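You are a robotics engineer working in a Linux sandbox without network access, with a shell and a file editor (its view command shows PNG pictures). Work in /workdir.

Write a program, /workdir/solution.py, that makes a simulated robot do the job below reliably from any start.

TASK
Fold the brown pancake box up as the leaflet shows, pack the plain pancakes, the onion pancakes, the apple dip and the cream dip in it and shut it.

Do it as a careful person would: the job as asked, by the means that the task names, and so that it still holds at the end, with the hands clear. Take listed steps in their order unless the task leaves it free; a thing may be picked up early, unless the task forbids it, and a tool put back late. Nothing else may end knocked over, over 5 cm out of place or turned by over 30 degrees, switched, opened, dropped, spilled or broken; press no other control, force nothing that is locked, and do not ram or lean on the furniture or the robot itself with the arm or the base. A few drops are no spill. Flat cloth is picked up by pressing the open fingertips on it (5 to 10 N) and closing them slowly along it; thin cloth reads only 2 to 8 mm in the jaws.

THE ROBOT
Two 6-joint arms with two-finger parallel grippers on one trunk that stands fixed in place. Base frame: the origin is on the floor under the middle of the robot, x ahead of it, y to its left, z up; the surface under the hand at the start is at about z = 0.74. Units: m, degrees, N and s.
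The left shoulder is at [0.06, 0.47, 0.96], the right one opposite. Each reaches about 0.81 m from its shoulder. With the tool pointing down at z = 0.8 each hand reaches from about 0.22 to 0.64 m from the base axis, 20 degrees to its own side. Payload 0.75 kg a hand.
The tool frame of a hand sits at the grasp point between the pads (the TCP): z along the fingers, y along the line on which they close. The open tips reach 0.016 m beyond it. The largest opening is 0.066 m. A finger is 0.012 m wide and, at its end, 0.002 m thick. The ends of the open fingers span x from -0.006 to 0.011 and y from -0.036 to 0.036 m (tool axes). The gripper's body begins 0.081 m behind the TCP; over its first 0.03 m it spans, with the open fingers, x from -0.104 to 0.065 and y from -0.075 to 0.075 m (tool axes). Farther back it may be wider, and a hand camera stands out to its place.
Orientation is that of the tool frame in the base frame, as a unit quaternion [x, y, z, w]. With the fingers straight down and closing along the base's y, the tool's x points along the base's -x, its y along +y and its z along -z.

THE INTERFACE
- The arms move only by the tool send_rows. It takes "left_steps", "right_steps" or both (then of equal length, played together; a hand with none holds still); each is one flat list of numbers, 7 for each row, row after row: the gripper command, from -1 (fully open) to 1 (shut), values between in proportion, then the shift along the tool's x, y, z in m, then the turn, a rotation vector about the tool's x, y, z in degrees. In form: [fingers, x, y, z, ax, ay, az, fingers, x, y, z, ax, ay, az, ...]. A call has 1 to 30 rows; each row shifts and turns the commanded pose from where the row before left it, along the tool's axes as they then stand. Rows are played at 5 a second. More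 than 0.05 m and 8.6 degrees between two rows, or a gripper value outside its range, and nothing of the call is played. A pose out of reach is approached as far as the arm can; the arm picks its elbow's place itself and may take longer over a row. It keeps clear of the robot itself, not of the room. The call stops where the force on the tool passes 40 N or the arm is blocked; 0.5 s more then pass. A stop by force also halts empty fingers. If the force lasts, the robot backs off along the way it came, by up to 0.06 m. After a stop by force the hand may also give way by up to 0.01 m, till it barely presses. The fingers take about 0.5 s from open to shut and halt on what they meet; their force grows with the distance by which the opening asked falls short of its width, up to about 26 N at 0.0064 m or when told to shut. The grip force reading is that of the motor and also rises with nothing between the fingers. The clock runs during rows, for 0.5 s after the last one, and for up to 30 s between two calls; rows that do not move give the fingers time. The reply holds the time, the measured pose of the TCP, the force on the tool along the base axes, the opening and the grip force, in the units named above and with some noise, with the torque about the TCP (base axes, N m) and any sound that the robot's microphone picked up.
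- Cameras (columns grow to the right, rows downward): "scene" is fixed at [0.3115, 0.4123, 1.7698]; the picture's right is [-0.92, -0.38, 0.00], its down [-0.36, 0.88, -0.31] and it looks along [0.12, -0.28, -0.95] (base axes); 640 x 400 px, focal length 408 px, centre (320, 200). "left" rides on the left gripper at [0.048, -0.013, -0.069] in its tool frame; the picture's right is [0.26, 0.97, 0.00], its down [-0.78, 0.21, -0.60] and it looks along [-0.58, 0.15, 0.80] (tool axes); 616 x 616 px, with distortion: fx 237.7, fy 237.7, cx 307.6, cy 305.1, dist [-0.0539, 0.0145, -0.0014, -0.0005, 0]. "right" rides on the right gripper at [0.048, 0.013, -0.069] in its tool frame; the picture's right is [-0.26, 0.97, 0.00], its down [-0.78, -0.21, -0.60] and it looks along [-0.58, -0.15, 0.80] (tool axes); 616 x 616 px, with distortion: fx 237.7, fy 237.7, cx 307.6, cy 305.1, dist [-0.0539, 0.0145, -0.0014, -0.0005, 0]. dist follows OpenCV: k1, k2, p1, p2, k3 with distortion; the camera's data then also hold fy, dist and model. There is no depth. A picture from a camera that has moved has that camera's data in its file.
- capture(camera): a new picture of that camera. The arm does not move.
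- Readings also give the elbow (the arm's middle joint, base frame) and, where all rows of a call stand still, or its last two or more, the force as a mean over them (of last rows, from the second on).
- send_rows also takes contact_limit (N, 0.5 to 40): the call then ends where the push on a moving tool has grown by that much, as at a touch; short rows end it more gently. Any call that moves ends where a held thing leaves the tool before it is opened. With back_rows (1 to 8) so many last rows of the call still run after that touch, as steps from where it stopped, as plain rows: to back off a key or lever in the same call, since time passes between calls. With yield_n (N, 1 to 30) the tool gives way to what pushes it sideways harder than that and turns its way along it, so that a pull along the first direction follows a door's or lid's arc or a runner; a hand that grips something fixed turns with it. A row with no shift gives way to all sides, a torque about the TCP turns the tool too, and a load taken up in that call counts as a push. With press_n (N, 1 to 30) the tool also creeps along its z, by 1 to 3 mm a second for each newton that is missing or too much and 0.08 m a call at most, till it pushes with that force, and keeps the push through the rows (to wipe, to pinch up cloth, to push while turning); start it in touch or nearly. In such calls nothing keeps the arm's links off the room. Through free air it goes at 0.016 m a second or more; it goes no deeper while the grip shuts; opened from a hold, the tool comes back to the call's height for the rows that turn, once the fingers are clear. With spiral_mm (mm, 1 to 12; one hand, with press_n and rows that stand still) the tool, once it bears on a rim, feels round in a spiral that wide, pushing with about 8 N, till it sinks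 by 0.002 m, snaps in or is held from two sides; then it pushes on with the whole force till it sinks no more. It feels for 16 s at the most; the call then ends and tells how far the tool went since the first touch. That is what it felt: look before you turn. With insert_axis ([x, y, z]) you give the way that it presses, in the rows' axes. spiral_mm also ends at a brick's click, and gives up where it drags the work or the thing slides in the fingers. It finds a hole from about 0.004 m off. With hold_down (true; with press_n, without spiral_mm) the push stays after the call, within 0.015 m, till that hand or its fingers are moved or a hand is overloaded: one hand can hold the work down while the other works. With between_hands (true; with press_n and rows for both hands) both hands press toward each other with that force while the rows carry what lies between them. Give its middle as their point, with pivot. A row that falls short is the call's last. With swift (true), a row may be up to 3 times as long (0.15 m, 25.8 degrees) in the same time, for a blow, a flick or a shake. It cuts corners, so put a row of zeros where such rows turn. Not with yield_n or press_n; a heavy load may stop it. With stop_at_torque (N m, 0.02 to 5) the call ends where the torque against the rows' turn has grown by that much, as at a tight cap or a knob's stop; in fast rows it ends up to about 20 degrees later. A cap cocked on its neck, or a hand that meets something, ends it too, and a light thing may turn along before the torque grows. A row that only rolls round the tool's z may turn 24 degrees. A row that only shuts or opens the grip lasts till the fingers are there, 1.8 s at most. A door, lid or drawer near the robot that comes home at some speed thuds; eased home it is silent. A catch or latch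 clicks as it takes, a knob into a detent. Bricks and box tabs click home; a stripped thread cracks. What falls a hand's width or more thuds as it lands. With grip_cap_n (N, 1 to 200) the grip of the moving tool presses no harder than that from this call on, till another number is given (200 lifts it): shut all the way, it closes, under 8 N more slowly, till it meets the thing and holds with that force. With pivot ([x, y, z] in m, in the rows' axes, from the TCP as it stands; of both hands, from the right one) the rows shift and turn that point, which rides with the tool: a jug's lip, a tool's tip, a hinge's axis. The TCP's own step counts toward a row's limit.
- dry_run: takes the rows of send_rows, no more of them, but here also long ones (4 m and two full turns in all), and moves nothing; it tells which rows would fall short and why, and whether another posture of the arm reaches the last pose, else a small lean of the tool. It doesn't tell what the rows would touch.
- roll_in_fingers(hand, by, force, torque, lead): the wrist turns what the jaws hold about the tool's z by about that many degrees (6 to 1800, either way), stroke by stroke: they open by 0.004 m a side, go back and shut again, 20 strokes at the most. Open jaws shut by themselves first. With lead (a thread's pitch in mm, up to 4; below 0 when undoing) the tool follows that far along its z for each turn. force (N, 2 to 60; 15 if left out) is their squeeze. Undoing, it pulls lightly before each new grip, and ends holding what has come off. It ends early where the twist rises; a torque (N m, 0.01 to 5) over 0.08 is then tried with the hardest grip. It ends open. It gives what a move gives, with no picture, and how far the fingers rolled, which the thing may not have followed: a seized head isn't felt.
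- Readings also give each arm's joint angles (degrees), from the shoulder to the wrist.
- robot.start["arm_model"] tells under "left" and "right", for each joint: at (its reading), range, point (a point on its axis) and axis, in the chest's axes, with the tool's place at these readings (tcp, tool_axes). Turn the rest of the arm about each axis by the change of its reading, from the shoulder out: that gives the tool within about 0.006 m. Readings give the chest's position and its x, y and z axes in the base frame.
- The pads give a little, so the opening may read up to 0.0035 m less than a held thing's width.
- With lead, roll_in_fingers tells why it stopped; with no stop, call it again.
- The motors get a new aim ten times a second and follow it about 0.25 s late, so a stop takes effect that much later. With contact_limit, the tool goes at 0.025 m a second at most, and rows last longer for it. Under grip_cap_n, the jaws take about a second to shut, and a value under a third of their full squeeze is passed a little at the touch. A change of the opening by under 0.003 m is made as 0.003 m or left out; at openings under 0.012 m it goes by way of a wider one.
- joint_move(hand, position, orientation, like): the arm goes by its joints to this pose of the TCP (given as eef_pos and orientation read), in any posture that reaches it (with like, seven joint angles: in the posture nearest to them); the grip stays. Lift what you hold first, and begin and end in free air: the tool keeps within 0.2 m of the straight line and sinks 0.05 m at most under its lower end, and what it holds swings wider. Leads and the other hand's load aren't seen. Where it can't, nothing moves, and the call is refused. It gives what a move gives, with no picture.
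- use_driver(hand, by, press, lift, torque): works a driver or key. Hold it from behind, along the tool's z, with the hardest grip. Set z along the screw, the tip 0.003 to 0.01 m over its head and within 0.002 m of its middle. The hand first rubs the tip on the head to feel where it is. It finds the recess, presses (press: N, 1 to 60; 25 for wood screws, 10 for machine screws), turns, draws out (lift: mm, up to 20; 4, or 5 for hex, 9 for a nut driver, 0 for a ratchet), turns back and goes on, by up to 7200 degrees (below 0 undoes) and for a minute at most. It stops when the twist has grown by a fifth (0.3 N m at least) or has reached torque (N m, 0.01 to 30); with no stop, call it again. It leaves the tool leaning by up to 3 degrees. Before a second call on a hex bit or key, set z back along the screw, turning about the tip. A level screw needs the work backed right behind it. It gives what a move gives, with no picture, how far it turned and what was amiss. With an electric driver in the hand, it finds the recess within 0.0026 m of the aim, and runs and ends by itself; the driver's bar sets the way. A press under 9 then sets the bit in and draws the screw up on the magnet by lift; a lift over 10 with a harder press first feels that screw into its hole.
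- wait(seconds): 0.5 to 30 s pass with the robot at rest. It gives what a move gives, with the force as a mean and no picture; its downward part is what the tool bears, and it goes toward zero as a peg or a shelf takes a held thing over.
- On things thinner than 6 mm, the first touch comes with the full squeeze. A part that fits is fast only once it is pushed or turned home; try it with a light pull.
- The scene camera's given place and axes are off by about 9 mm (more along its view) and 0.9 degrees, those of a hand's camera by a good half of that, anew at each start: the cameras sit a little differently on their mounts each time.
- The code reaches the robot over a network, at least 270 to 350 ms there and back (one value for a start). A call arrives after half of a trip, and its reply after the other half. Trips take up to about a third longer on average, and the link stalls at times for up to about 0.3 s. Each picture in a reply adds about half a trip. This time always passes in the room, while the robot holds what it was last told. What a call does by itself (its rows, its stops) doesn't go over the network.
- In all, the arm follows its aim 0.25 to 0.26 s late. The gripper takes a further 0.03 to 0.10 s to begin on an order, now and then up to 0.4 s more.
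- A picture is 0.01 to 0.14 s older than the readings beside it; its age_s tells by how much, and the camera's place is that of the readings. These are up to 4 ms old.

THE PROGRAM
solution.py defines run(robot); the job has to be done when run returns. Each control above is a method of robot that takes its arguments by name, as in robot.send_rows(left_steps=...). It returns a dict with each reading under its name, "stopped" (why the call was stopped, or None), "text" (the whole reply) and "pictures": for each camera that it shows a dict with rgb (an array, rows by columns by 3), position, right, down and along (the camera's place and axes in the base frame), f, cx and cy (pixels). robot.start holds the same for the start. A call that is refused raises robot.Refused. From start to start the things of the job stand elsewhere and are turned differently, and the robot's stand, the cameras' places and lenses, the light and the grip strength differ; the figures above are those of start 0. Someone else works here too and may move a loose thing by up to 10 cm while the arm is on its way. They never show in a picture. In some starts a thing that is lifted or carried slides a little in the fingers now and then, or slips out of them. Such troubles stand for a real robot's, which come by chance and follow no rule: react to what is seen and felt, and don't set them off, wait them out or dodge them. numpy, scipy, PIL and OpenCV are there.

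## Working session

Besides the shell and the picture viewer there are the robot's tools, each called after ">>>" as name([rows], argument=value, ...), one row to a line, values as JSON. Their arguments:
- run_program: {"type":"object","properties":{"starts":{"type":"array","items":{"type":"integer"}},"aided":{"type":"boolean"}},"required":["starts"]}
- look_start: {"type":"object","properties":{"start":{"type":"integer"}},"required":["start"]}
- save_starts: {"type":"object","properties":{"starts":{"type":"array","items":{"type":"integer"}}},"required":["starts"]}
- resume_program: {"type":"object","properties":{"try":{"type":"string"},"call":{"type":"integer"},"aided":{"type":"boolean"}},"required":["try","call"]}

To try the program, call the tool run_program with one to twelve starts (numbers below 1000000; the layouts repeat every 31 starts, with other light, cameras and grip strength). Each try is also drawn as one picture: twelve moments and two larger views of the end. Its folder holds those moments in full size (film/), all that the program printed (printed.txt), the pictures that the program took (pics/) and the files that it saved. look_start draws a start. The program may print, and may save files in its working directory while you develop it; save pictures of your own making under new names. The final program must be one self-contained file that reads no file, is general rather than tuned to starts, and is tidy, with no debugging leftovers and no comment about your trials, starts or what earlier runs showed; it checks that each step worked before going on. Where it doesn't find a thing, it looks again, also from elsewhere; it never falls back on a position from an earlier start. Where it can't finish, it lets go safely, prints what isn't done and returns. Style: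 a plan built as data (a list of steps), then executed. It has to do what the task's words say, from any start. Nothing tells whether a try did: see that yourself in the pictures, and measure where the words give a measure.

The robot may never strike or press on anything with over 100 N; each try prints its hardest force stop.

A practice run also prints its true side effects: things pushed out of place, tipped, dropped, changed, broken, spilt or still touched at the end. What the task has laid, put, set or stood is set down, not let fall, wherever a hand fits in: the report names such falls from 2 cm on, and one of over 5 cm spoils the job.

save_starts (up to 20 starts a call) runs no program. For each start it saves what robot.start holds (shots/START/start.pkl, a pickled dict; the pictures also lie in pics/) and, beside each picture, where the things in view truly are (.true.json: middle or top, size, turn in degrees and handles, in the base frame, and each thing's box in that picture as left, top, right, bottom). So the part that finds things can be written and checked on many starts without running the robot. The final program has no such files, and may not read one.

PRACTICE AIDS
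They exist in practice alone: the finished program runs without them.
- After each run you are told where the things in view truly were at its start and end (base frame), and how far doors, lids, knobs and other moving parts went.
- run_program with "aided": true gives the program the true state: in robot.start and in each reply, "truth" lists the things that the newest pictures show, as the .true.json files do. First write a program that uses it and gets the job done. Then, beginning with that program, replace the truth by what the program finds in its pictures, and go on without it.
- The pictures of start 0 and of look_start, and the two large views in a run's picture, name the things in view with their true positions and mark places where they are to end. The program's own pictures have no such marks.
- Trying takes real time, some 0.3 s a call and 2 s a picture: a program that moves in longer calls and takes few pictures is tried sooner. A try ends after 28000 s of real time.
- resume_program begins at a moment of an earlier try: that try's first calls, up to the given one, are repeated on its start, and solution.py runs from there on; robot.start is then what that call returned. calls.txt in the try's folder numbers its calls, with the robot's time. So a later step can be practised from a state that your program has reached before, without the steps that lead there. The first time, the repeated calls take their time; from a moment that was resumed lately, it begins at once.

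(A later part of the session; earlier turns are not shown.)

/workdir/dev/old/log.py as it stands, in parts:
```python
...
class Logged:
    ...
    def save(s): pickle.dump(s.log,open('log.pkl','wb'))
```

```bash
cd /workdir && cat src/f_fold.py
```

```text
# ---------------------------------------------------------------- folding

BENCH = Box(0.423, 0.295, -81)  # where the first end of the box is folded
TURNED = Box(0.405, 0.188, 95, mirror=-1)  # and where the second
SPRUNG_SIDE = {"left outer": 50, "left rim": 42, "left inner": 33}  # an end wall that is creased but not yet locked
PAD = np.array([2.5, 0.0, 6.0]) * MM

# Ways to hold the box down: place, hand's angles, gap, which edge of the fingertips bears, and force.
HOLDS = {"flap": ((210, -24, CARD), (165, 53, 90), 60, (5, 0), 16),
         "wall": ((86, -16, 63), (178, 35, 90), 60, (5, 0), 24),
         "rim": ((100, -15, 66), (178, 10, -90), 60, (-5, 0), 24)}


def sprung(angle):
    """Where a crease comes to rest after it has been bent so far."""
    return 0.572 * max(angle - 12.6, 0)


def flat(x, y, z=0.0):
    return np.array([x, y, z]) * MM


def prying(box, panel, edge, slope, azimuth, dip, gap, depth=13):
    """The lower finger under a panel: its pad at the panel's edge, or its tip on the face once that is steeper."""
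    inset = depth * (slope > dip)
    spot = np.array(edge) - np.multiply(PANELS[panel][1], inset)
    pad = fingertip(-1, gap) - flat(0, 0, depth - inset)
    return Pose(box.on(panel, *spot, 0), box.pointing(azimuth, dip), gap, pad)


class Folder(Finder):
    def steer(self, way, **options):
        """Lead the working hand through pairs of the box's state and the hand's pose."""
        self.worker.move(*[pose for _, pose in way], **options)
        self.box = way[-1][0]

    def lead(self, panel, grasp, *states, lift=0):
        """Take the box through these states by a panel that the left hand holds."""
        way = [(self.box, None)]
        for state in states:
            way += [(box, box.carry(panel, grasp).but(shift=UP * lift * MM)) for box in way[-1][0].toward(state)]
        self.steer(way[1:])
        require(self.left.opening > 0.8, f"the {panel} slipped from the fingers")

    def approach(self, pose, run_up, ahead=0):
        """Bring the left hand to a pose from above the walls, the last part along its fingers."""
        above = pose.backed(run_up).aloft()
        self.worker.travel(above.but(shift=self.box.axes @ flat(0, -ahead)))
        self.worker.move(above, pose.backed(run_up), pose, step=14)

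    def retreat(self, run_up):
        back = self.worker.goal.backed(run_up)
        self.worker.move(back, back.aloft(), step=16)

    def pinch_up(self, panel, edge, azimuth, side, gap, force, angle=52):
        """Raise a flat flap between one fingertip at its edge and one pressed down at its crease."""
        arm, inward, shove = self.left, heading(azimuth), 3
        level = np.degrees((CARD - 0.3) / gap)

        def grasp(depth, height, tilt, push=0):
            axes = turn(np.cross(inward, UP), tilt) @ frame(-UP, inward * side)
            return Pose(flat(*edge, height) + inward * depth * MM, axes, gap, fingertip(-side, gap), -UP * push)

        def pose(*values):
            return self.box.carry("floor", grasp(*values))

        require(self.locate([arm.look_from(pose(-8, 50, 8))]), "the box has been moved")
        arm.move(pose(-8, 3, 8), step=10)
        arm.move(pose(-6, 0, 8), pose(shove, 0, 8), pose(shove, 0, level), pose(shove, 0, level, 1.7 * force),
                 step=2.5, rest=1)
        arm.grip(0, rows=5, cap=force)
        self.box = self.box.shifted(*inward[:2] * shove)
        say("pinched")
        shut = grasp(0, 0, level, 1.7 * force).but(gap=0)
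        self.lead(panel, shut, self.box.but({panel: angle}))
        say("raised")
        require(arm.opening > gap - 15, f"the {panel} slipped from the fingers")
        self.lead(panel, shut, self.box.but({panel: sprung(angle) + 4}))
        self.box = self.box.but({panel: sprung(angle)})
        say("eased")
        arm.play([(arm.goal.but(gap=FULL_GAP, push=-UP * 5), arm.q_goal)] * 3, grip_cap_n=200)
        arm.move(arm.goal.backed(20).but(shift=UP * 0.005), arm.goal.backed(20).but(shift=UP * 0.06), step=12)
        say("off")

    def raise_back_wall(self):
        """Take the box by its raised back ear, draw it to the bench and stand the back wall up with it."""
        arm, ear = self.left, "left back ear"

        def grasp(slant, gap=0):
            return Pose(flat(-136, 106, CARD / 2), pointing(-slant, 0), gap, PAD)

        def way_in(slant):
            around = self.box.carry(ear, grasp(slant, 44))
            run_up = -unit(around.axes[:, 2] * [1, 1, 0]) * 0.05
            return around.but(shift=run_up + UP * 0.06), around.but(shift=run_up + UP * 0.004), around

        self.box = self.box.but({ear: 42})
        slant = next((slant for slant in (40, 30, 20, 10, 0, -10) if arm.slack(*way_in(slant)) > 4), -20)
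        arm.travel(way_in(slant)[0])
        arm.move(*way_in(slant)[1:], step=10)
        say("around")
        arm.grip(0, rows=4)
        say("gripped")
        require(arm.opening > 0.8, f"the {ear} was missed")
        far = max(self.box.outline(name)[:, 0].max() for name in PANELS)
        turned = self.box.but({ear: 42}, y=BENCH.y, yaw=BENCH.yaw)
        turned.x = min(0.40, turned.x + far - turned.outline("tuck")[:, 0].max())
        self.lead(ear, grasp(slant), turned, lift=2)
        if slant < 40:
            arm.grip(12)
            arm.move(turned.carry(ear, grasp(40, 12)))
            arm.grip(0)
        say("turned")
        for wall, angle in [(10, 40), (25, 27), (45, 7), (62, 0)]:
            self.lead(ear, grasp(40), turned.but({"back wall": wall, ear: angle}), lift=4)
            say(f"{wall} {angle}")
        self.lead(ear, grasp(40), self.box.but(x=BENCH.x), lift=4)
        self.hold("flap")
        over_and_back = [(110, 0), (132, -7), (110, 0), (70, 4)]
        self.lead(ear, grasp(40), *[self.box.but({"back wall": w, ear: e}) for w, e in over_and_back], lift=2)
        say("eased")
        self.box = self.box.but({"back wall": 56, ear: 5})
        arm.grip(30)
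        back = arm.goal.backed(60)
        arm.move(back, back.but(shift=self.box.axes @ flat(0, -100)).aloft())
        say("released")

    def hold(self, where):
        """Press the right end of the box down with the other hand."""
        arm = self.worker.partner
        place, angles, gap, inset, force = HOLDS[where]
        pose = Pose(self.box.at(*place), self.box.pointing(*angles), gap, TIP - flat(*inset))
        arm.travel(pose.backed(70).but(shift=UP * 0.03))
        self.holder, self.held = arm, where
        arm.move(pose.but(shift=UP * 0.008))
        arm.move(pose, pose.but(push=-UP * force), step=2.5, rest=1)
        say("hold", arm)

    def unhold(self):
        arm, pose = self.holder, self.holder.goal.but(push=(0, 0, 0))
        self.holder = self.held = None
        arm.move(pose, pose.but(shift=UP * 0.02), step=7)
        arm.move(pose.backed(70).but(shift=UP * 0.03))
        if arm is self.right:
            arm.travel(REST["right"])

    def stroke(self, panel, pose_at, *folds, step=4):
        """Push a panel through these folds; pose_at gives the hand's pose for each state of the box."""
        boxes = [self.box.but({panel: fold}) for a, b in zip(folds, folds[1:]) for fold in sweep(a, b, step)]
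        self.steer([(box, pose_at(box)) for box in boxes])

    def behind_wall(self, wall):
        """Where the fingertip has to be to push a long wall inward, for each state of the box."""
        def front(box):
            fold = box.folds[wall]
            return prying(box, wall, (55, -WALL_EDGE), fold, 90, ramp(fold, [30, 60, 90, 130], [76, 80, 85, 72]), 44,
                          ramp(fold, [120, 140], [13, 9]))

        def back(box):
            fold = box.folds[wall]
            axes = box.pointing(ramp(fold, [45, 70, 95, 122], [4, -12, -12, -25]),
                                ramp(fold, [95, 122, 134], [25, 55, 68]))
            spot = ramp(fold, [120, 134], [-135, -78]), ramp(fold, [120, 134], [212, 123])
            return Pose(box.on(wall, *spot, ramp(fold, [95, 122], [-9, -3])), axes, 0)

        return {"front wall": front, "back wall": back}[wall]

    def push_wall(self, wall, end, beyond=0):
        """Push a long wall over to an angle, or so many mm beyond where its ears bear on the floor.
        Let it come back gently."""
        pose_at, start = self.behind_wall(wall), np.clip(self.box.folds[wall] - 10, 14, 70)
        if wall == "front wall":
            self.approach(pose_at(self.box.but({wall: start})).but(shift=self.box.axes @ flat(0, -8)), 0)
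        else:
            self.approach(pose_at(self.box.but({wall: start})), 90)
        say("behind")
        self.stroke(wall, pose_at, start, end, step=3)
        if beyond:
            say("over")
            push = -UP - 0.22 * self.box.axes[:, 1] * PANELS[wall][1][1]
            first, *harder = [pose_at(self.box.but({wall: fold})).but(push=push * ramp(fold, [144, 152], [19, 24]))
                              for fold in sweep(144, 166, 1.5)]
            self.left.press([first])
            bearing = self.left.point()
            self.left.press(harder, lambda: np.linalg.norm(self.left.point() - bearing) > beyond * MM)
        say("bent")
        self.stroke(wall, pose_at, end, min(end, 98))
        self.stroke(wall, pose_at, min(end, 98), 76, step=2)
        say("eased")
        self.box = self.box.but({wall: 87})
        self.retreat(30 if wall == "front wall" else 110)
        if wall == "front wall":
            self.left.move(self.left.goal.but(shift=self.box.axes @ flat(-150, 0)), step=30)

    def crease_wall(self, wall):
        """Bend a long wall over, further each time, till it stays upright."""
        near_ear, far_ear = (f"{side} {wall.split()[0]} ear" for side in SIDES)
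        for beyond in (7.5, 5, 5):
            self.push_wall(wall, 142, beyond)
            self.box = self.box.but({near_ear: -22})
            self.inspect(wall, near_ear)
            self.box = self.box.but({far_ear: self.box.folds[near_ear]})
            if self.box.folds[wall] > 87:
                return

    def stand_walls(self):
        """Push the long walls upright again where they lean out, or their ears would stand too high."""
        ends = {"front wall": 94, "back wall": 90}
        for _ in range(3):
            leaning = [wall for wall in ends if self.box.folds[wall] < 86.5]
            for wall in leaning:
                self.push_wall(wall, ends[wall])
                ends[wall] += 3
            if leaning:
                self.inspect(*ends)

    def swing_ear(self, end, most=160):
        """Sweep an ear into the box, so far that it springs back to a right angle."""
        ear, s = f"left {end} ear", {"front": -1, "back": 1}[end]

        def pose_at(box):
            fold = box.folds[ear]
            if end == "front":
                axes = box.pointing(ramp(fold, [-45, 0, 110, 130, 160], [-12, -5, 0, -7, -22]),
                                    ramp(fold, [0, 150], [62, 56]), ramp(fold, [-30, 80], [80, 0]))
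            else:
                axes = box.pointing(ramp(fold, [-45, -10, 0, 130, 160], [2, -10, -10, 10, 20]),
                                    ramp(fold, [-30, 0, 90], [50, 43, 52]), lean=ramp(fold, [0, 90], [0, 20]))
            y, straight = s * ramp(fold, [-45, -10], [104, 85]), box.but({ear: max(fold, 0)})
            outward = box.on(ear, -EAR_EDGE, y) - straight.on(ear, -EAR_EDGE, y)
            return Pose(straight.on(ear, -149, y, -ramp(fold, [0, 50], [12, 4])) + outward, axes, 0)

        start = min(self.box.folds[ear], 0) - 14
        self.approach(pose_at(self.box.but({ear: start})), 70, 80 * (end == "back"))
        say("behind")
        self.stroke(ear, pose_at, start, most, step=5)
        self.left.grip(0)
        say("swung")
        self.stroke(ear, pose_at, most, 75, step=4)
        say("eased")
        self.box = self.box.but({ear: 91})
        self.retreat(70)

    def square_ear(self, end):
        """Nip an ear for a moment where it has to stand."""
        y, lean = {"front": (-20, 4), "back": (19, 14)}[end]
        pose = Pose(self.box.at(-100.5, y, 30), self.box.pointing(0, 90, 0, lean), 56)
        self.left.travel(pose.backed(60))
        self.left.move(pose, step=12, rest=1)
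        self.left.grip(0, rows=4)
        say("nipped")
        nipped = self.left.opening
        self.left.grip(24)
        self.left.move(self.left.goal.backed(60), step=12)
        self.left.move(self.left.goal.but(shift=self.box.axes @ flat(-60, -30, 20)))
        require(nipped > 0.8, f"the {end} ear does not stand in its place")

    def fork(self, x, z, dip, gap=0):
        """The fingers one over the other across the left end of the box, with the upper one's tip at x, z."""
        mirror = self.box.mirror
        axes = self.box.pointing(0, dip, 90 + 90 * mirror, 10)
        return Pose(self.box.at(x, -20, z), axes, gap, fingertip(-mirror, gap))

    def raise_side(self):
        """Raise the outer wall, lay the inner wall over it and press the crease between them, unless that is done."""
        arm, fork = self.left, self.fork
        if self.box.folds["left rim"] > 30:
            return
        self.approach(fork(-245, 10, 42), 30)
        arm.move(fork(-224, 13, 42), step=6)
        arc = [(angle, ramp(angle, [6, 15, 30], [121, 114, 106])) for angle in sweep(6, 94, 4)]
        arm.move(*[fork(-SIDE_CREASE - r * cos(a), CARD / 2 + r * sin(a), ramp(a, [50, 94], [42, 34])) for a, r in arc])
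        say("raised")
        arm.move(fork(-83, 100, 28), fork(-69, 93, 20), fork(-64, 83, 16), fork(-63, 77, 16), step=3, rest=1)
        say("over")
        arm.press([fork(*pose).but(push=self.box.axes @ [0.35, 0, -1] * force)
                   for *pose, force in [(-61, 74, 16, 14), (-60, 72, 16, 20), (-58, 67, 23, 20), (-56, 61.5, 30, 20)]])
        say("ironed")
        arm.move(fork(-59, 76, 16), fork(-75, 84, 16), fork(-125, 88, 20), fork(-165, 90, 26), step=5)
        say("off")
        self.box = self.box.but(SPRUNG_SIDE)

    def straddle(self, x, z, dip):
        """The fork opened so far that its lower finger lies on the outer wall."""
        gap = (x + 105.3) / sin(dip) if dip < 90 else (x + 105.3) * sin(dip) + (z - 65) * cos(dip)
        return self.fork(x, z, dip, min(gap, FULL_GAP))

    def roll_side(self):
        """Roll the inner wall down into the box with one finger while the other holds the outer wall up."""
        arm, fork = self.left, self.fork
        arm.clicks = 0
        height = ramp(self.box.folds["left outer"], [15, 45], [66, 78])
        arm.travel(fork(-175, 115, 33, FULL_GAP))
        arm.move(fork(-175, height, 33, FULL_GAP), step=10)
        say("before")
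        arm.move(fork(-130, height, 33, FULL_GAP), fork(-108, height + 4, 33, FULL_GAP), step=6)
        say("entered")
        arm.move(fork(-87, 90, 35, FULL_GAP), fork(-66, 88, 45, 63), step=6)
        say("upright")
        arm.move(*[self.straddle(*p) for p in [(-57, 75, 58), (-53, 60, 74), (-57, 43, 90), (-66, 29, 101)]], step=4)
        say("rolled")
        arm.move(self.straddle(-77, 19, 108), step=4)
        say("low")
        arm.move(self.straddle(-95, 25, 108), step=3)
        say("closed")
        arm.grip(0)
        say("squeezed")
        arm.grip(0, cap=2)
        arm.move(fork(-106.5, 24, 100), fork(-100, 22, 90), fork(-100, 17, 90), step=2, rest=2)
        say("seated")
        held = arm.opening
        arm.grip(40)
        self.retreat(60)
        say("off")
        require(5.5 < held < 14, "the double wall was not between the fingers")

    def press_side(self):
        """Press the wall's rim down so that the tabs click into the floor."""
        arm = self.left
        pose = Pose(self.box.at(-98, -15, 64), self.box.pointing(0, 90, -90), 44)
        arm.travel(pose.backed(50))
        arm.move(pose.backed(6), step=10)
        arm.move(pose, step=2)
        arm.press([pose.but(push=-UP * force) for force in sweep(19, 34, 3)],
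                  lambda: arm.clicks > 1 and arm.force[2] > 27)
        arm.move(pose, pose.backed(50), step=10)
        arm.move(pose.backed(60).but(shift=self.box.axes @ flat(-120, -40)))
        require(arm.clicks, "the tabs did not click")
        self.box = self.box.but({"front wall": 89.6, "back wall": 89.6, "left front ear": 90, "left back ear": 90,
                                 "left outer": 90, "left rim": 90, "left inner": 90})

    def carry_box(self, x, y, angle):
        """Take the box by its left wall and put it down elsewhere, turned clockwise by an angle."""
        arm = self.left
        grasp = Pose(flat(-100, -20, 36), pointing(0, 90, 90 + 90 * self.box.mirror, 10), 0)
        around = self.box.carry("floor", grasp.but(gap=34))
        arm.travel(around.backed(60))
        arm.move(around, step=12)
        arm.grip(0)
        say("gripped")
        require(arm.opening > 4, "the end wall was missed")
        arm.move(arm.goal.but(shift=UP * 0.006))
        self.lead("floor", grasp, self.box.but(x=x, y=y, yaw=self.box.yaw - angle), lift=6)
        say("carried")
        arm.move(self.box.carry("floor", grasp), step=3, rest=1)
        arm.grip(30)
        arm.move(arm.goal.backed(60), step=12)
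        say("down")

    def move_box(self, onto):
        """Put the box in a place, unless it stands there. Turned round, its other end is called the left one."""
        angle = (self.box.yaw - onto.yaw + 90) % 360 - 90
        astray = abs(angle) > 4 or np.hypot(self.box.x - onto.x, self.box.y - onto.y) > 12 * MM
        if astray:
            self.carry_box(onto.x, onto.y, angle)
        if self.box.mirror != onto.mirror:
            self.box = self.box.mirrored()
        if astray:
            self.left.move(self.left.goal.but(shift=self.box.axes @ flat(-80, -75, 60)))
            self.inspect(*[ear for ear in ("left back ear", "left front ear") if self.box.folds[ear] < 45])
```

```bash
cd /workdir && cat src/a_base.py src/b_arm.py
```

```text
"""Folds the brown pancake box, packs the four tubs into it and shuts it.

Both arms first learn their own errors from pictures of the flat blank. The left hand then does the folding while
the right one holds the box down, and the right hand brings the tubs, which the left one stows. PLAN, at the end of
this file, lists the steps; each is checked by picture or by feel, and is tried again where it has not worked.
"""
import copy
import re
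from collections import Counter
from contextlib import suppress
from functools import cached_property

import cv2
import numpy as np
from scipy.ndimage import map_coordinates
from scipy.optimize import least_squares
from scipy.spatial.transform import Rotation

MM = 0.001
TABLE, TABLE_BACK = 0.740, 0.61
UP = np.array([0.0, 0.0, 1.0])


class Trouble(Exception):
    """A step could not be done."""


class Stalled(Trouble):
    """A move was stopped before its end."""


def require(condition, complaint, kind=Trouble):
    if not condition:
        raise kind(complaint)


# ---------------------------------------------------------------- geometry

def unit(v):
    v = np.asarray(v, float)
    return v / np.linalg.norm(v)


def cos(degrees):
    return np.cos(np.radians(degrees))


def sin(degrees):
    return np.sin(np.radians(degrees))


def turn(axis, degrees):
    x, y, z = unit(axis)
    k = np.array([[0, -z, y], [z, 0, -x], [-y, x, 0]])
    return np.eye(3) + sin(degrees) * k + (1 - cos(degrees)) * k @ k


def rotvec(R):
    return Rotation.from_matrix(R).as_rotvec(degrees=True)


def from_rotvec(v):
    return Rotation.from_rotvec(v, degrees=True).as_matrix()


def orthonormal(M):
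    u, _, v = np.linalg.svd(M)
    return u @ v


def frame(z, y):
    """Tool axes with the fingers along z, closing as nearly as possible along y."""
    z = unit(z)
    y = unit(np.asarray(y, float) - z * np.dot(y, z))
    return np.column_stack([np.cross(y, z), y, z])


def heading(azimuth, dip=0.0):
    return np.array([cos(azimuth) * cos(dip), sin(azimuth) * cos(dip), -sin(dip)])


def pointing(azimuth, dip, roll=0.0, lean=0.0):
    """Tool axes for fingers pointing this way. Unrolled, they close in the upright plane, the +y finger on top;
    lean swings them about the line on which they close."""
    return frame(heading(azimuth, dip), heading(azimuth, dip - 90)) @ turn([0, 1, 0], lean) @ turn(UP, roll)


def sweep(first, last, step):
    """Values from first to last, both included, no more than step apart."""
    return np.linspace(first, last, int(np.ceil(abs(last - first) / step)) + 1)


def ramp(x, xs, ys):
    return float(np.interp(x, xs, ys))


# ---------------------------------------------------------------- the arms

MOVING_JOINTS = [0, 1, 3, 4, 5, 6]
JOINT_GIVE = np.array([0.7, 0.21, 0.15, 1.0, 0.35, 0.8])  # degrees per N m
FULL_GAP = 66.0
HARD_PUSH = 35.0  # N
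TIP = np.array([2.5, 0.0, 16.0]) * MM
PALM = np.array([0.0, 0.0, -50.0]) * MM


def fingertip(side, gap):
    """The end of the +y (1) or -y (-1) finger's pad, in tool axes."""
    return TIP + [0, side * gap / 2 * MM, 0]


class Pose:
    """A wanted state of a hand: its point 'at' (tool axes) lies at 'place'; gap in mm, push in N.
    Mirrored axes give the mirror image of a pose, in which the fingers change places."""

    def __init__(self, place, axes, gap, at=TIP, push=(0, 0, 0)):
        swap = np.array([1, np.sign(np.linalg.det(axes)), 1])
        self.place, self.axes, self.gap = np.array(place, float), axes * swap, gap
        self.at, self.push = at * swap, np.array(push, float)

    @property
    def tcp(self):
        return self.place - self.axes @ self.at

    def but(self, shift=0.0, **changes):
        values = {**vars(self), **changes}
        values["place"] = values["place"] + shift
        return Pose(**values)

    def aloft(self, height=115):
        """The same pose, raised to at least so many mm over the table."""
        return self.but(shift=UP * max(TABLE + height * MM - self.place[2], 0))

    def backed(self, mm):
        return self.but(shift=-self.axes[:, 2] * mm * MM, push=(0, 0, 0))

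    def toward(self, other, step, degrees=6.0):
        """Poses on the straight way to another, this one left out."""
        start = self.tcp + self.axes @ other.at
        swing = rotvec(other.axes @ self.axes.T)
        n = max(1, int(np.ceil(max(np.linalg.norm(other.place - start) / (step * MM), np.linalg.norm(swing) / degrees,
                                   np.linalg.norm(other.push - self.push) / 5) - 1e-6)))
        return [Pose(start + (other.place - start) * k, from_rotvec(swing * k) @ self.axes,
                     self.gap + (other.gap - self.gap) * k, other.at, self.push + (other.push - self.push) * k)
                for k in np.arange(1, n + 1) / n]


class Chain:
    """Kinematics of one arm."""

    def __init__(self, model, chest):
        self.at = np.array(model["at"])[MOVING_JOINTS]
        self.points = np.array(model["point"])[MOVING_JOINTS] + chest
        self.axes = np.array([unit(a) for a in np.array(model["axis"])[MOVING_JOINTS]])
        self.limits = np.array(model["range"])[MOVING_JOINTS] + [1.5, -1.5]
        self.tcp = np.array(model["tcp"]) + chest
        self.tool = orthonormal(np.array(model["tool_axes"]).T)

    def corrected(self, offsets, shift):
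        """The same arm with its joints truly so many degrees beyond their readings and its foot shifted."""
        other = copy.copy(self)
        other.at, other.points, other.tcp = self.at - offsets, self.points + shift, self.tcp + shift
        return other

    def links(self, q):
        """The TCP's place and axes, and each joint's place and axis."""
        R, t = np.eye(3), np.zeros(3)
        points, axes = np.zeros((6, 3)), np.zeros((6, 3))
        for i in range(6):
            points[i], axes[i] = R @ self.points[i] + t, R @ self.axes[i]
            R = R @ turn(self.axes[i], q[i] - self.at[i])
            t = points[i] - R @ self.points[i]
        return R @ self.tcp + t, R @ self.tool, points, axes

    def pose(self, q):
        return self.links(q)[:2]

    def solve(self, p, R, q):
        """Joint angles for a pose, starting from q, and by how much they miss it.
        Once a joint is at its limit, the hand's turn gives way before its place does."""
        q, free = np.array(q, float), np.ones(6, bool)
        for _ in range(40):
            here, axes_now, points, axes = self.links(q)
            lever = 0.2 if free.all() else 0.015
            miss = np.r_[p - here, lever * np.radians(rotvec(R @ axes_now.T))]
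            J = np.hstack([np.cross(axes, here - points), lever * axes]).T * free
            step = np.degrees(np.linalg.solve(J.T @ J + 1e-6 * np.eye(6), J.T @ miss))
            if np.abs(step).max() < 0.002:
                break
            wanted = q + step * min(1, 20 / np.abs(step).max())
            q = np.clip(wanted, *self.limits.T)
            free &= q == wanted
        return q, np.linalg.norm(miss)

    def placed(self, q, at, place):
        """These joint angles, with shoulder and elbow changed so that a point of the hand comes to a place."""
        q = np.array(q, float)
        for _ in range(30):
            p, R, points, axes = self.links(q)
            J = np.cross(axes[:3], p + R @ at - points[:3]).T
            step = np.degrees(np.linalg.solve(J.T @ J + 1e-5 * np.eye(3), J.T @ (place - p - R @ at)))
            if np.abs(step).max() < 0.02:
                break
            q[:3] = np.clip(q[:3] + step * min(1, 25 / np.abs(step).max()), *self.limits[:3].T)
        return q

    def posture(self, p, R):
        """Joint angles for a pose with the wrist bent down, and by how much they miss it."""
        wrist = self.tool.T @ (self.points[4] - self.tcp)
        q = self.placed([0, 10, 90, 0, 0, 0], wrist, p + R @ wrist)
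        _, flat, _, axes = self.links(q)
        basis = orthonormal(np.column_stack([axes[3], axes[4], np.cross(axes[3], axes[4])]))
        a, b, c = Rotation.from_matrix(basis.T @ R @ flat.T @ basis).as_euler("XYX", degrees=True)
        q[3:] = (np.array([a, b, c * np.sign(axes[5] @ axes[3])]) + 180) % 360 - 180
        return self.solve(p, R, np.clip(q, *self.limits.T))

    def give(self, q, force):
        """By how much the joints' aims have to lead for the fingertips to push with this force."""
        p, R, points, axes = self.links(q)
        return (np.cross(p + R @ TIP - points, force) * axes).sum(1) * JOINT_GIVE

    def play(self, q):
        """Where each joint's aim has to lie for it to stand at q: middle and half width of its friction band."""
        p, R, points, axes = self.links(q)
        load = np.zeros(6)
        masses = [(6, p + R @ [-0.01, 0, -0.11], 0.9), (4, points[3], 0.7), (2, (points[1] + 2 * points[2]) / 3, 0.8)]
        for n, place, kg in masses:
            load[:n] += (np.cross(place - points[:n], -9.81 * kg * UP) * axes[:n]).sum(1)
        sag = np.array([0, -0.166, 0.109, 0, 0.024, 0]) + np.array([0, -0.119, -0.152, -0.436, -0.182, 0]) * load
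        band = np.array([0.147, 0.141, 0.28, 0.14, 0.19, 0.13]) + np.array([0, 0.075, 0, 0, 0, 0]) * np.abs(load)
        return sag, band


class Arm:
    """One arm: moves through wanted true poses, allowing for joint offsets, sag and friction."""

    def __init__(self, robot, name):
        self.robot, self.name = robot, name
        self.partner, self.unsure, self.clicks = None, False, 0
        self.told = self.chain = Chain(robot.start["arm_model"][name], np.array(robot.start["chest position"]))
        self.read(robot.start)
        self.settle(FULL_GAP)
        (p, R), (place, axes) = self.read_pose, camera_pose(robot.start["pictures"][name])
        self.told_mount = self.mount = (R.T @ (place - p), R.T @ axes)

    def read(self, reply):
        n = self.name
        self.read_pose = (np.array(reply[n + "_eef_pos"]), Rotation.from_quat(reply[n + "_orientation"]).as_matrix())
        self.q = self.told.solve(*self.read_pose, np.array(reply[n + "_joint angles"])[MOVING_JOINTS])[0]
        self.force = np.array(reply[n + "_force"])
        self.opening = reply[n + "_opening"] / MM
        sounds = [line for line in reply.get("text", "").splitlines() if line.startswith("heard")]
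        self.clicks += sum(line.count("click") for line in sounds)

    def settle(self, gap, aim=None):
        """Take the arm's present place as its goal."""
        self.aim = aim or self.read_pose
        self.q_goal, self.drift, self.lead = self.q.copy(), np.zeros(6), np.zeros(6)
        self.goal = Pose(*self.pose, gap, at=np.zeros(3))

    @property
    def pose(self):
        return self.chain.pose(self.q)

    def point(self, at=TIP):
        p, R = self.pose
        return p + R @ at

    @property
    def miss(self):
        """From the goal to where the hand has got to."""
        return self.point(self.goal.at) - self.goal.place

    def look(self):
        picture = self.robot.capture(camera=self.name)["pictures"][self.name]
        place, axes = camera_pose(picture)
        R = axes @ self.told_mount[1].T
        view = View(picture, self.told.solve(place - R @ self.told_mount[0], R, self.q)[0])
        return view.carried(self.chain, self.mount)

    def look_from(self, pose):
        self.travel(pose, rest=2)
        self.unsure |= np.linalg.norm(self.miss) > 3.8 * MM
        return self.look()

    def reached(self, pose, solution):
        if solution[1] > 0.002:
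            raise Trouble(f"the {self.name} arm does not reach {np.round(pose.place, 3)}")
        return solution[0]

    def slack(self, *poses):
        """By how many degrees the joints stay within their ranges, and the wrist bent, in these poses."""
        solutions = [self.chain.posture(pose.tcp, pose.axes) for pose in poses]
        return min(min(np.abs(q - self.chain.limits.T).min(), q[4] - 15) if miss < 0.002 else -np.inf
                   for q, miss in solutions)

    def joints(self, pose, near):
        return self.reached(pose, self.chain.solve(pose.tcp, pose.axes, near))

    def row(self, pose, q):
        lead = self.told.give(q, pose.push)
        self.drift = np.clip(self.drift + (q + lead - self.q_goal - self.lead) / 0.12, -1, 1)
        sag, band = self.told.play(q)
        p, R = self.told.pose(q + lead + sag + band * self.drift)
        old_p, old_R = self.aim
        self.aim, self.q_goal, self.lead, self.goal = (p, R), q, lead, pose
        return [np.clip(1 - 2 * pose.gap / FULL_GAP, -1, 1), *(old_R.T @ (p - old_p)), *rotvec(old_R.T @ R)]

    def play(self, track, laden=False, **options):
        """Play pairs of a pose and its joint angles, a row each. Unless the hand is laden, the move goes on
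        where something leaves the fingers."""
        while track:
            rows, track = track[:30], track[30:]
            steps = [float(x) for pose, q in rows for x in self.row(pose, q)]
            try:
                reply = self.robot.send_rows(**{self.name + "_steps": steps}, **options)
            except self.robot.Refused as why:
                self.halted(self.opening)
                raise Trouble(f"the {self.name} arm's move was refused: {why}")
            self.read(reply)
            self.partner.read(reply)
            why, miss = reply["stopped"], np.linalg.norm(self.miss)
            if why:
                row = re.search(r"row (\d+)", why)
                (pose, q), *later = rows[min(int(row[1]) if row else 30, len(rows)) - 1:]
                self.halted(pose.gap)
                self.partner.resume()
                require("left the tool" in why and not laden, f"the {self.name} arm was held up: {why}", Stalled)
                track = [(part, self.joints(part, q)) for part in self.goal.toward(pose, 10)] + later + track
            elif "out of reach" in reply["text"]:
                self.halted(self.goal.gap)
                require(miss < 7 * MM, f"the {self.name} arm does not get to its place")

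    def halted(self, gap):
        """A stop leaves the aim where the hand barely presses."""
        self.settle(gap, self.told.pose(self.q + self.told.play(self.q)[0]))
        self.unsure = True

    def resume(self):
        """The other hand's stop has stopped this one too: press again if it did."""
        goal = self.goal
        self.halted(goal.gap)
        if goal.push.any():
            self.move(goal)

    def move(self, *poses, step=20.0, rest=0, **options):
        """Go through poses on straight lines, by step mm a row at most."""
        track = [(self.goal, self.q_goal)]
        for key in poses:
            for pose in track[-1][0].toward(key, step):
                last, q = track[-1]
                parts = np.abs(self.joints(pose, q) - q).max() / 12
                for part in last.toward(pose, step, 6.0 / parts) if parts > 1 else [pose]:
                    track.append((part, self.joints(part, track[-1][1])))
        self.play(track[1:] + track[-1:] * rest, **options)

    def press(self, poses, enough=lambda: False):
        """Go through poses that push ever harder, until that is enough or nears what the arm may exert."""
        with suppress(Stalled):
            for pose in poses:
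                self.move(pose, step=1.5, rest=1)
                say("press", self)
                if enough() or np.linalg.norm(self.force) > HARD_PUSH:
                    break

    def travel(self, *poses, rest=0):
        """Go through poses in free air: the hand on straight lines, the wrist joint by joint."""
        if self.unsure or np.linalg.norm(self.miss) > 0.008:
            with suppress(self.robot.Refused):
                self.anchor(self.goal, self.q_goal)
        track = [(self.goal, self.q_goal)]
        for key in poses:
            start, end = track[-1][1], self.reached(key, self.chain.posture(key.tcp, key.axes))
            first, last = (p + R @ PALM for p, R in map(self.chain.pose, (start, end)))
            way = [self.chain.placed(start + (end - start) * k, PALM, first + (last - first) * k)
                   for k in np.linspace(0, 1, 17)]
            places, turns = zip(*map(self.chain.pose, way))
            rows = np.cumsum([0] + [max(np.linalg.norm(places[i + 1] - places[i]) / 0.04,
                                        np.abs(way[i + 1] - way[i]).max() / 14,
                                        np.linalg.norm(rotvec(turns[i + 1] @ turns[i].T)) / 7, 1e-3)
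                                    for i in range(16)])
            for row in sweep(0, rows[-1], 1)[1:-1]:
                q = np.array([np.interp(row, rows, angles) for angles in np.transpose(way)])
                track.append((Pose(*self.chain.pose(q), key.gap, np.zeros(3)), q))
            track.append((key, end))
        self.play(track[1:] + track[-1:] * rest)

    def grip(self, gap, rows=3, cap=200):
        self.play([(self.goal.but(gap=gap), self.q_goal)] * rows, grip_cap_n=cap)

    def anchor(self, pose, q=None):
        """Go to a pose by the robot's own joint move, after which its aim is known exactly."""
        q = self.reached(pose, self.chain.posture(pose.tcp, pose.axes)) if q is None else q
        p, R = self.told.pose(q)
        self.read(self.robot.joint_move(hand=self.name, position=list(p), like=list(np.insert(q, 2, 0)),
                                        orientation=list(Rotation.from_matrix(R).as_quat())))
        self.settle(self.goal.gap, (p, R))
        self.unsure = False
```

```bash
cd /workdir && ls runs/106_start224/pics | tr '\n' ' '; ls dev; cat mk.py; cat ex/w2.py; cat dev/replay.py
```

```text
000_left.json 000_left.png 000_right.json 000_right.png 000_scene.json 000_scene.png 001_scene.json 001_scene.png 004_left.json 004_left.png 007_left.json 007_left.png 011_left.json 011_left.png 013_left.json 013_left.png 016_left.json 016_left.png 018_left.json 018_left.png 021_left.json 021_left.png 024_left.json 024_left.png 029_right.json 029_right.png 032_right.json 032_right.png 034_right.json 034_right.png 038_right.json 038_right.png 040_right.json 040_right.png 043_right.json 043_right.png 047_left.json 047_left.png 061_left.json 061_left.png 063_left.json 063_left.png 088_left.json 088_left.png 091_left.json 091_left.png 093_left.json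 093_left.png 105_left.json 105_left.png 107_left.json 107_left.png 109_left.json 109_left.png 121_left.json 121_left.png 123_left.json 123_left.png 135_left.json 135_left.png 137_left.json 137_left.png 141_left.json 141_left.png 143_left.json 143_left.png 152_left.json 152_left.png 154_left.json 154_left.png 158_left.json 158_left.png 160_left.json 160_left.png 176_left.json 176_left.png 178_left.json 178_left.png 198_left.json 198_left.png 200_left.json 200_left.png 210_left.json 210_left.png 212_left.json 212_left.png 226_left.json 226_left.png 228_left.json 228_left.png 243_left.json 243_left.png 245_left.json 245_left.png 259_left.json 259_left.png 261_left.json 261_left.png budget.py
calls.py
cam.py
cast.py
design.py
ends.py
flags.sh
flat.py
geom.py
harness.py
jerr.py
load.py
margin.py
margin2.py
mock.py
mont.py
old
ov.py
reach2.py
rect.py
replay.py
solution_03ba477b.py
src_ctx10
src_ctx13
src_ctx14
src_ctx15
stubs.py
sub.py
t113.py
t_acc.py
t_acc2.py
t_blank.py
t_ear.py
t_ear2.py
t_ear3.py
t_ear4.py
t_fold.py
t_lid.py
t_loc.py
t_lost.py
t_search.py
t_tub.py
t_v.py
t_w.py
tint.py
tubcast.py
tubmont.py
tubmont2.py
tubset.py
tubstat.py
#!/usr/bin/env python3
# mk.py exp.py [run mark]
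import sys,glob,pickle,base64,zlib,py_compile
src=''.join(open(f).read() for f in sorted(glob.glob('/workdir/src/[a-y]_*.py')))
src=src.replace('Closer(robot), 0,','None, 0,')
state=None
if len(sys.argv)>2:
    d=glob.glob(f'/workdir/runs/{sys.argv[2]}*')[0]; m=pickle.load(open(d+'/marks.pkl','rb'))[sys.argv[3]]
    state=base64.b64encode(zlib.compress(pickle.dumps(m))).decode(); print('resume',d.split('/')[-1],'call',m[0])
open('/workdir/solution.py','w').write(src+f'STATE={state!r}\n'+open('/workdir/dev/harness.py').read()+open(sys.argv[1]).read())
py_compile.compile('/workdir/solution.py',doraise=True)
HIDE+=['ear','rim','inner','outer','wall top']
SHIFT=(-6,-6)
def main(j):
    global say
    for a in (j.left,j.right): a.read(j.robot.start); say('now',a)
    j.left.unsure=j.right.unsure=True
    old=say
    def say(label,arm=None):
        if label.startswith(('swung 166',)): j.robot.capture(camera='right')
        old(label,arm)
    sw=Closer.swing_wing
    def shifted(s,*a):
        s.box=s.box.shifted(*SHIFT); sw(s,*a)
    Closer.swing_wing=shifted
    for i in STEPS: mark(str(i),PLAN[i].what); perform(j,PLAN[i])
STEPS=[34]
# replay.py run last_step : rebuilds marks.pkl of a final-build run from its pictures
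import sys,os
ARGS=sys.argv[1:]
src=open('/workdir/dev/mock.py').read()
head=src[:src.index('from scipy.spatial import cKDTree')].replace('ARGS=sys.argv[1:]','')
exec(head)
from PIL import Image
d=rundir(ARGS[0]); n=int(d.split('start')[1]); files=sorted(f for f in glob.glob(d+'/pics/*.png') if '/000_' not in f)
caps=[int(l.split()[0]) for l in open(d+'/calls.txt') if 'capture' in l]
class Replay(Mock):
    k=0
    def capture(s,camera):
        f=files[s.k]; s.k+=1; assert camera in f.split('/')[-1],(camera,f)
        p=json.load(open(f[:-3]+'json')); p['rgb']=np.clip(np.array(Image.open(f).convert('RGB'))*np.array(eval(os.environ.get('GAIN','1'))),0,255).astype(np.uint8); s.last=caps[s.k-1]; return dict(stopped=None,pictures={camera:p})
_req=require
def require(c,why,*k):
    if not c and not re.search('slipped|missed|between|click|come down',why): raise Trouble(why)
def say(label,arm=None): pass
M=Replay(pickle.load(open(f'/workdir/shots/{n}/start.pkl','rb'))); M.last=0; J=TOP()(Logged(M,0))
i=0; fails=0
while True:
    J.next=i; MARKS[str(i)]=(M.last,plain(J))
    print('==',i,PLAN[i].what,'last capture',M.last,flush=True)
    if i>=int(ARGS[1]): break
    if achieve(J,PLAN[i]): i+=1
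    else: i-=PLAN[i].back
if 'GAIN' not in os.environ: pickle.dump(MARKS,open(d+'/marks.pkl','wb'))
```

>>> save_starts(starts=[224])

```text
shots/224: start.pkl, pics/000_scene.true.json, pics/000_right.true.json, pics/000_left.true.json
```

```bash
cd /workdir && cat dev/mont.py; cat dev/harness.py; python3 - <<'E'
from PIL import Image
d='runs/106_start224/'
names=['061_left','088_left','091_left','093_left','105_left','107_left','121_left','123_left','135_left','137_left','141_left','143_left']
W=Image.new('RGB',(1600,1200))
for i,n in enumerate(names): W.paste(Image.open(d+'pics/'+n+'.png').resize((400,400)),(400*(i%4),400*(i//4)))
W.save('pics/c224.png')
E
```

```text
import sys,cv2,numpy as np
# mont.py out cols scale files...
out,cols,sc=sys.argv[1],int(sys.argv[2]),float(sys.argv[3]); fs=sys.argv[4:]
ims=[]
for f in fs:
    im=cv2.imread(f); im=cv2.resize(im,None,fx=sc,fy=sc,interpolation=cv2.INTER_AREA if sc<1 else cv2.INTER_CUBIC)
    cv2.putText(im,f.split('/')[-1][:-4],(4,14),0,0.5,(0,255,255),1); ims.append(im)
h=max(i.shape[0] for i in ims); w=max(i.shape[1] for i in ims); rows=-(-len(ims)//cols)
W=np.zeros((rows*h,cols*w,3),np.uint8)
for k,i in enumerate(ims): W[k//cols*h:k//cols*h+i.shape[0],k%cols*w:k%cols*w+i.shape[1]]=i
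cv2.imwrite(out,W)
# ======== dev harness
import pickle,base64,zlib,re as _re
np.set_printoptions(precision=2,suppress=True,linewidth=220)
class Logged:
    def __init__(s,robot,base):
        s._r=robot; s.start=robot.start; s.Refused=robot.Refused; s.log=[('start',{},robot.start)]; s.n=base; s.T={}; s.seen=[]; s.clock=robot.start.get('clock',0); s.upd(robot.start)
    def upd(s,r):
        s.clock=r.get('clock',s.clock)
        if 'truth' in r: s.seen=[]
        for t in r.get('truth',[]): n=t['name'].replace('brown pancake box','').strip() or 'box'; s.T[n]=t; s.seen.append(n)
    def __getattr__(s,name):
        f=getattr(s._r,name)
        def call(**kw):
            r=f(**kw); s.n+=1; s.log.append((name,kw,r)); s.upd(r)
            if r.get('stopped'): print(f'#{s.n} STOP',r['stopped'][:200])
            for l in r.get('text','').splitlines():
                if _re.search('reach|sound|click|heard|thud',l) and name!='capture': print(f'#{s.n} NOTE',l[:200])
            return r
        return call
def plain(o):
    if isinstance(o,Logged): return '@robot'
    if type(o).__name__ in ('Arm','Chain','Pose','Box','Job','Finder','Folder','Packer','Closer','Tub'): return {'@':type(o).__name__,**{k:plain(v) for k,v in vars(o).items() if k not in ('partner','worker','carried','holder')}}
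    if isinstance(o,dict): return {k:plain(v) for k,v in o.items()}
    if isinstance(o,(list,tuple)): return type(o)(plain(v) for v in o)
    return None if type(o).__name__=='View' else o
def unplain(o,robot):
    if isinstance(o,str) and o=='@robot': return robot
    if isinstance(o,dict) and '@' in o:
        x=object.__new__(TOP() if o['@'] in ('Job','Finder','Folder','Packer','Closer') else globals()[o['@']]); vars(x).update({k:unplain(v,robot) for k,v in o.items() if k!='@'})
        if o['@']=='Box': vars(x).setdefault('mirror',1)
        if o['@']=='Arm': vars(x).setdefault('unsure',True); vars(x).setdefault('clicks',0)
        if isinstance(x,Finder):
            x.left.partner,x.right.partner=x.right,x.left; x.worker=x.left; x.carried=None
            for k,v in dict(calibrated=True,seen=False,held=None).items(): vars(x).setdefault(k,v)
            x.holder=x.right if x.held else None
        return x
    if isinstance(o,dict): return {k:unplain(v,robot) for k,v in o.items()}
    if isinstance(o,(list,tuple)): return type(o)(unplain(v,robot) for v in o)
    return o
MARKS={}; J=None; HIDE=[]
def TOP(): return Closer
def mark(name,what=''): MARKS[name]=(J.robot.n,plain(J)); print(f'== {name} {what} #{J.robot.n} t={J.robot.clock:.0f}',state())
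def true_box():
    b=J.robot.T['box']; return Box(*b['centre'][:2],b['yaw'],{n:tf(n) for n in PANELS})
def tf(n):
    n={'tuck':'tuck flap'}.get(n,n).replace('outer','outer wall').replace('inner','inner wall').replace('rim','wall top').replace('wing','lid wing')
    return J.robot.T.get(n,{}).get('now',0.0)
def state():
    r=J.robot
    if 'box' not in r.T or J.box is None: return ''
    W=''
    for w in ('back','front'):
        for n in (f'left {w} ear',f'right {w} ear'):
            if n in r.seen and f'{w} wall' not in r.seen:
                a=np.array(r.T[n]['axis'])@turn(UP,r.T['box']['yaw']); a=a*np.sign(a[2]+1e-9); W+=f"{w[0]}w~{np.degrees(np.arctan2(a[2],a[1]*(1 if w=='back' else -1))):.0f} "; break
    b=r.T['box']; d=(np.array([*b['centre'][:2],0])-J.box.at(0,0))@turn(UP,-82)/MM
    return f"d({d[0]:.0f},{d[1]:.0f},{(b['yaw']-J.box.yaw+180)%360-180:.0f}) "+(f"tilt{b['tilt']} " if b['tilt'] else '')+W+' '.join(f"{''.join(w[0] for w in n.split())}={r.T[n]['now']:.0f}" for n in sorted(r.seen) if abs(r.T[n].get('now',0))>1.5 and not any(w in n for w in HIDE))
def say(label,arm=None):
    a=arm or J.left; B=J.box.axes; f=lambda v,k=0: '('+','.join(f'{x:.{k}f}' for x in v)+')'
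    print(f"#{J.robot.n} {label} {a.name[0]}{f(J.box.local(a.point(a.goal.at)))} e{f(a.miss@B/MM,1)} F{f(a.force@B)} op{a.opening:.1f} |",state())
final_run=run
def resumed(job): return J,getattr(J,'next',0)
def run(robot):
    global J
    base,saved=pickle.loads(zlib.decompress(base64.b64decode(STATE))) if STATE else (0,None)
    robot=Logged(robot,base); J=unplain(saved,robot) if saved else TOP()(robot)
    try: main(J)
    except Trouble as e: print('TROUBLE',e)
    finally: mark('end'); pickle.dump(robot.log,open('log.pkl','wb')); pickle.dump(MARKS,open('marks.pkl','wb'))
```

View /workdir/pics/c224.png

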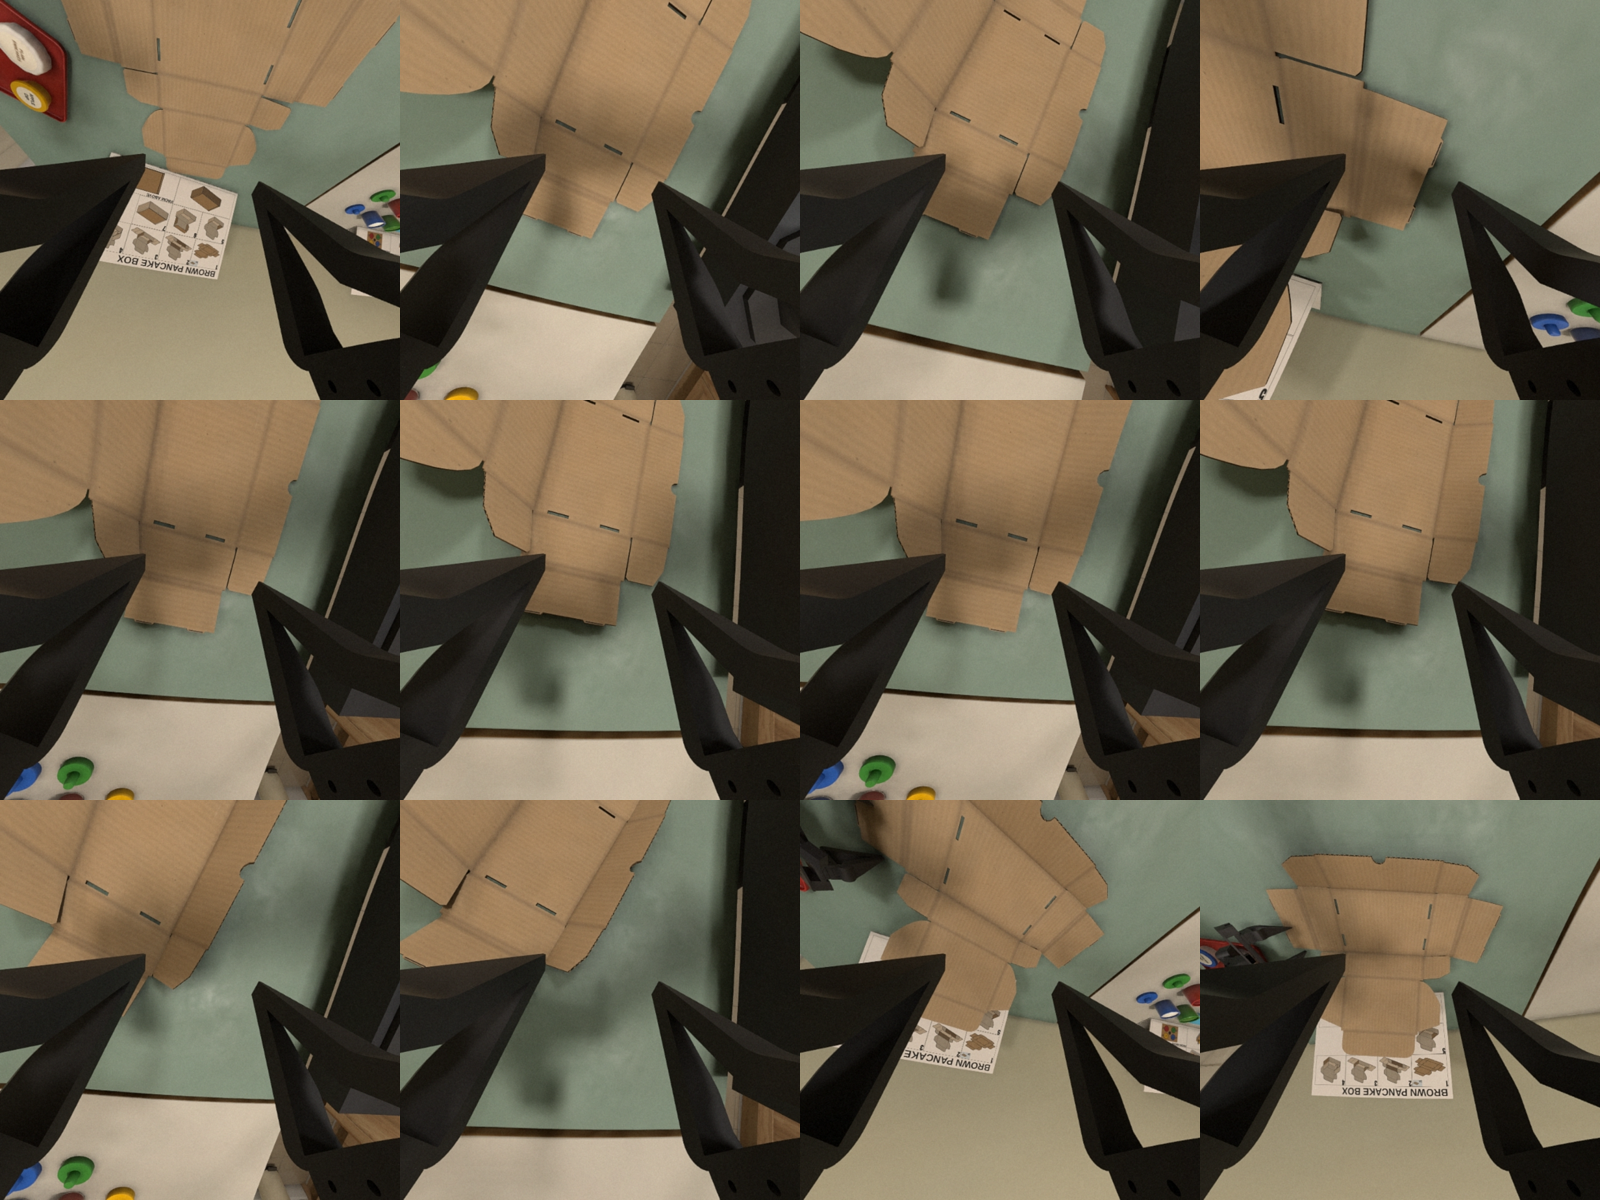

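```bash
cd /workdir && FAST=1 python3 dev/replay.py 106_start224 8 2>&1 | tail -20; ls ex; cat ex/tail.py ex/full.py
```

```text
== 7 crease the back wall last capture 204
Could not crease the back wall: the left arm does not reach [0.705 0.445 0.866].
  fit [ 2.6  2.7 -0. ] 484 agree 0.99 front wall 87 back wall 52 left outer -2 left inner 27 lid 0
== 7 crease the back wall last capture 219
Could not crease the back wall: the left arm does not reach [0.704 0.445 0.867].
Traceback (most recent call last):
  File "/workdir/dev/replay.py", line 25, in <module>
    if achieve(J,PLAN[i]): i+=1
       ~~~~~~~^^^^^^^^^^^
  File "<string>", line 97, in achieve
  File "<string>", line 109, in inspect
  File "<string>", line 102, in look_down
  File "<string>", line 96, in overviews
  File "<string>", line 188, in look_from
  File "<string>", line 179, in look
  File "<string>", line 14, in call
  File "/workdir/dev/replay.py", line 13, in capture
    f=files[s.k]; s.k+=1; assert camera in f.split('/')[-1],(camera,f)
      ~~~~~^^^^^
IndexError: list index out of range
a.py
b.py
c.py
cal.py
d.py
e.py
early.py
f.py
full.py
fullh.py
g.py
h.py
i.py
j.py
k.py
l.py
lib.py
lidt.py
lidt2.py
m.py
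moved.py
n.py
o.py
p.py
part.py
part2.py
peek.py
q.py
r.py
retry.py
roll.py
side.py
slide.py
t_hold.py
tail.py
w1.py
w1m.py
w2.py
w3.py
def main(j):
    for i in range(j.next,len(PLAN)): mark(str(i),PLAN[i].what); perform(j,PLAN[i])
def main(j): final_run(j.robot)
```

```bash
cd /workdir && md5sum solution.py && FAST=1 python3 dev/replay.py 106_start224 6 2>&1 | cut -c1-200 | tail -40
```

```text
03ba477b931104b7ae33794301a363f9  solution.py
== 0 find the flat box last capture 0
calib [-0.045  0.101 -0.321 -0.968  2.364 -3.403 -1.684 -2.566 -0.461  6.093 -0.429 -0.46   0.109 -1.093 17.926 -4.767] 1807
left agree [0.996 0.982 0.988 0.991 0.984 0.994 1.    0.996] box 0.3394111725837547 0.21313595897613835 -84.76650934653415
calib [ -0.355  -0.608  -0.007   3.841   1.115   0.655  -5.503   4.58    2.924  -4.401  -0.041  -0.264  -0.004 -23.607   8.371  -1.35 ] 1448
right agree [0.991 0.989 0.985 0.992 0.978 0.996] box 0.33374528390517355 0.21885961134050924 -84.11676571043935
twist -0.6497436360947972 shift [-2.128 -2.576  0.   ]
== 1 lift the left back ear last capture 34
  fit [-0.1 -0.2  0. ] 95 agree 0.99
  fit [-2.5 -1.6 -0.1] 459 agree 1.00 left back ear 24
== 2 raise the back wall last capture 49
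  fit [-23.7  10.1 -11.8] 220 agree 0.96 back wall 54
== 3 lift the left inner wall last capture 70
  fit [1.1 0.3 0.3] 40 agree 0.88 back wall 59
  fit [-1.2  2.4 -0.2] 197 agree 0.93 left inner 22 back wall 54
== 4 lift the front wall last capture 83
  fit [ 1.2 -0.7  0.4] 69 agree 0.99 back wall 52
  fit [-3.7  0.7 -0.5] 179 agree 0.93 front wall 20 back wall 54
== 5 raise the front wall last capture 96
  fit [ 6.  -0.8 -0.9] 3 agree 0.05 front wall 92 back wall 53
  fit [-4.   3.9 -0.9] 246 agree 0.54 front wall 90 lid 0 back wall 52
scan front wall 36
  fit [ 0.  0. -0.] 354 agree 1.00 front wall 34 lid 0 back wall 52
Could not raise the front wall: the front wall stands at 34 degrees.
  fit [-2.9  2.7 -0.1] 367 agree 0.99 front wall 34 back wall 52 left outer -1 left inner 27 lid 0
  fit [-1.6 -1.  -0.2] 166 agree 0.96 front wall 34 back wall 55 left outer 1 left inner 23
== 5 raise the front wall last capture 128
  fit [ 2.2 -0.9 -0.5] 156 agree 0.98 front wall 67 back wall 56
== 6 crease the front wall last capture 144
```

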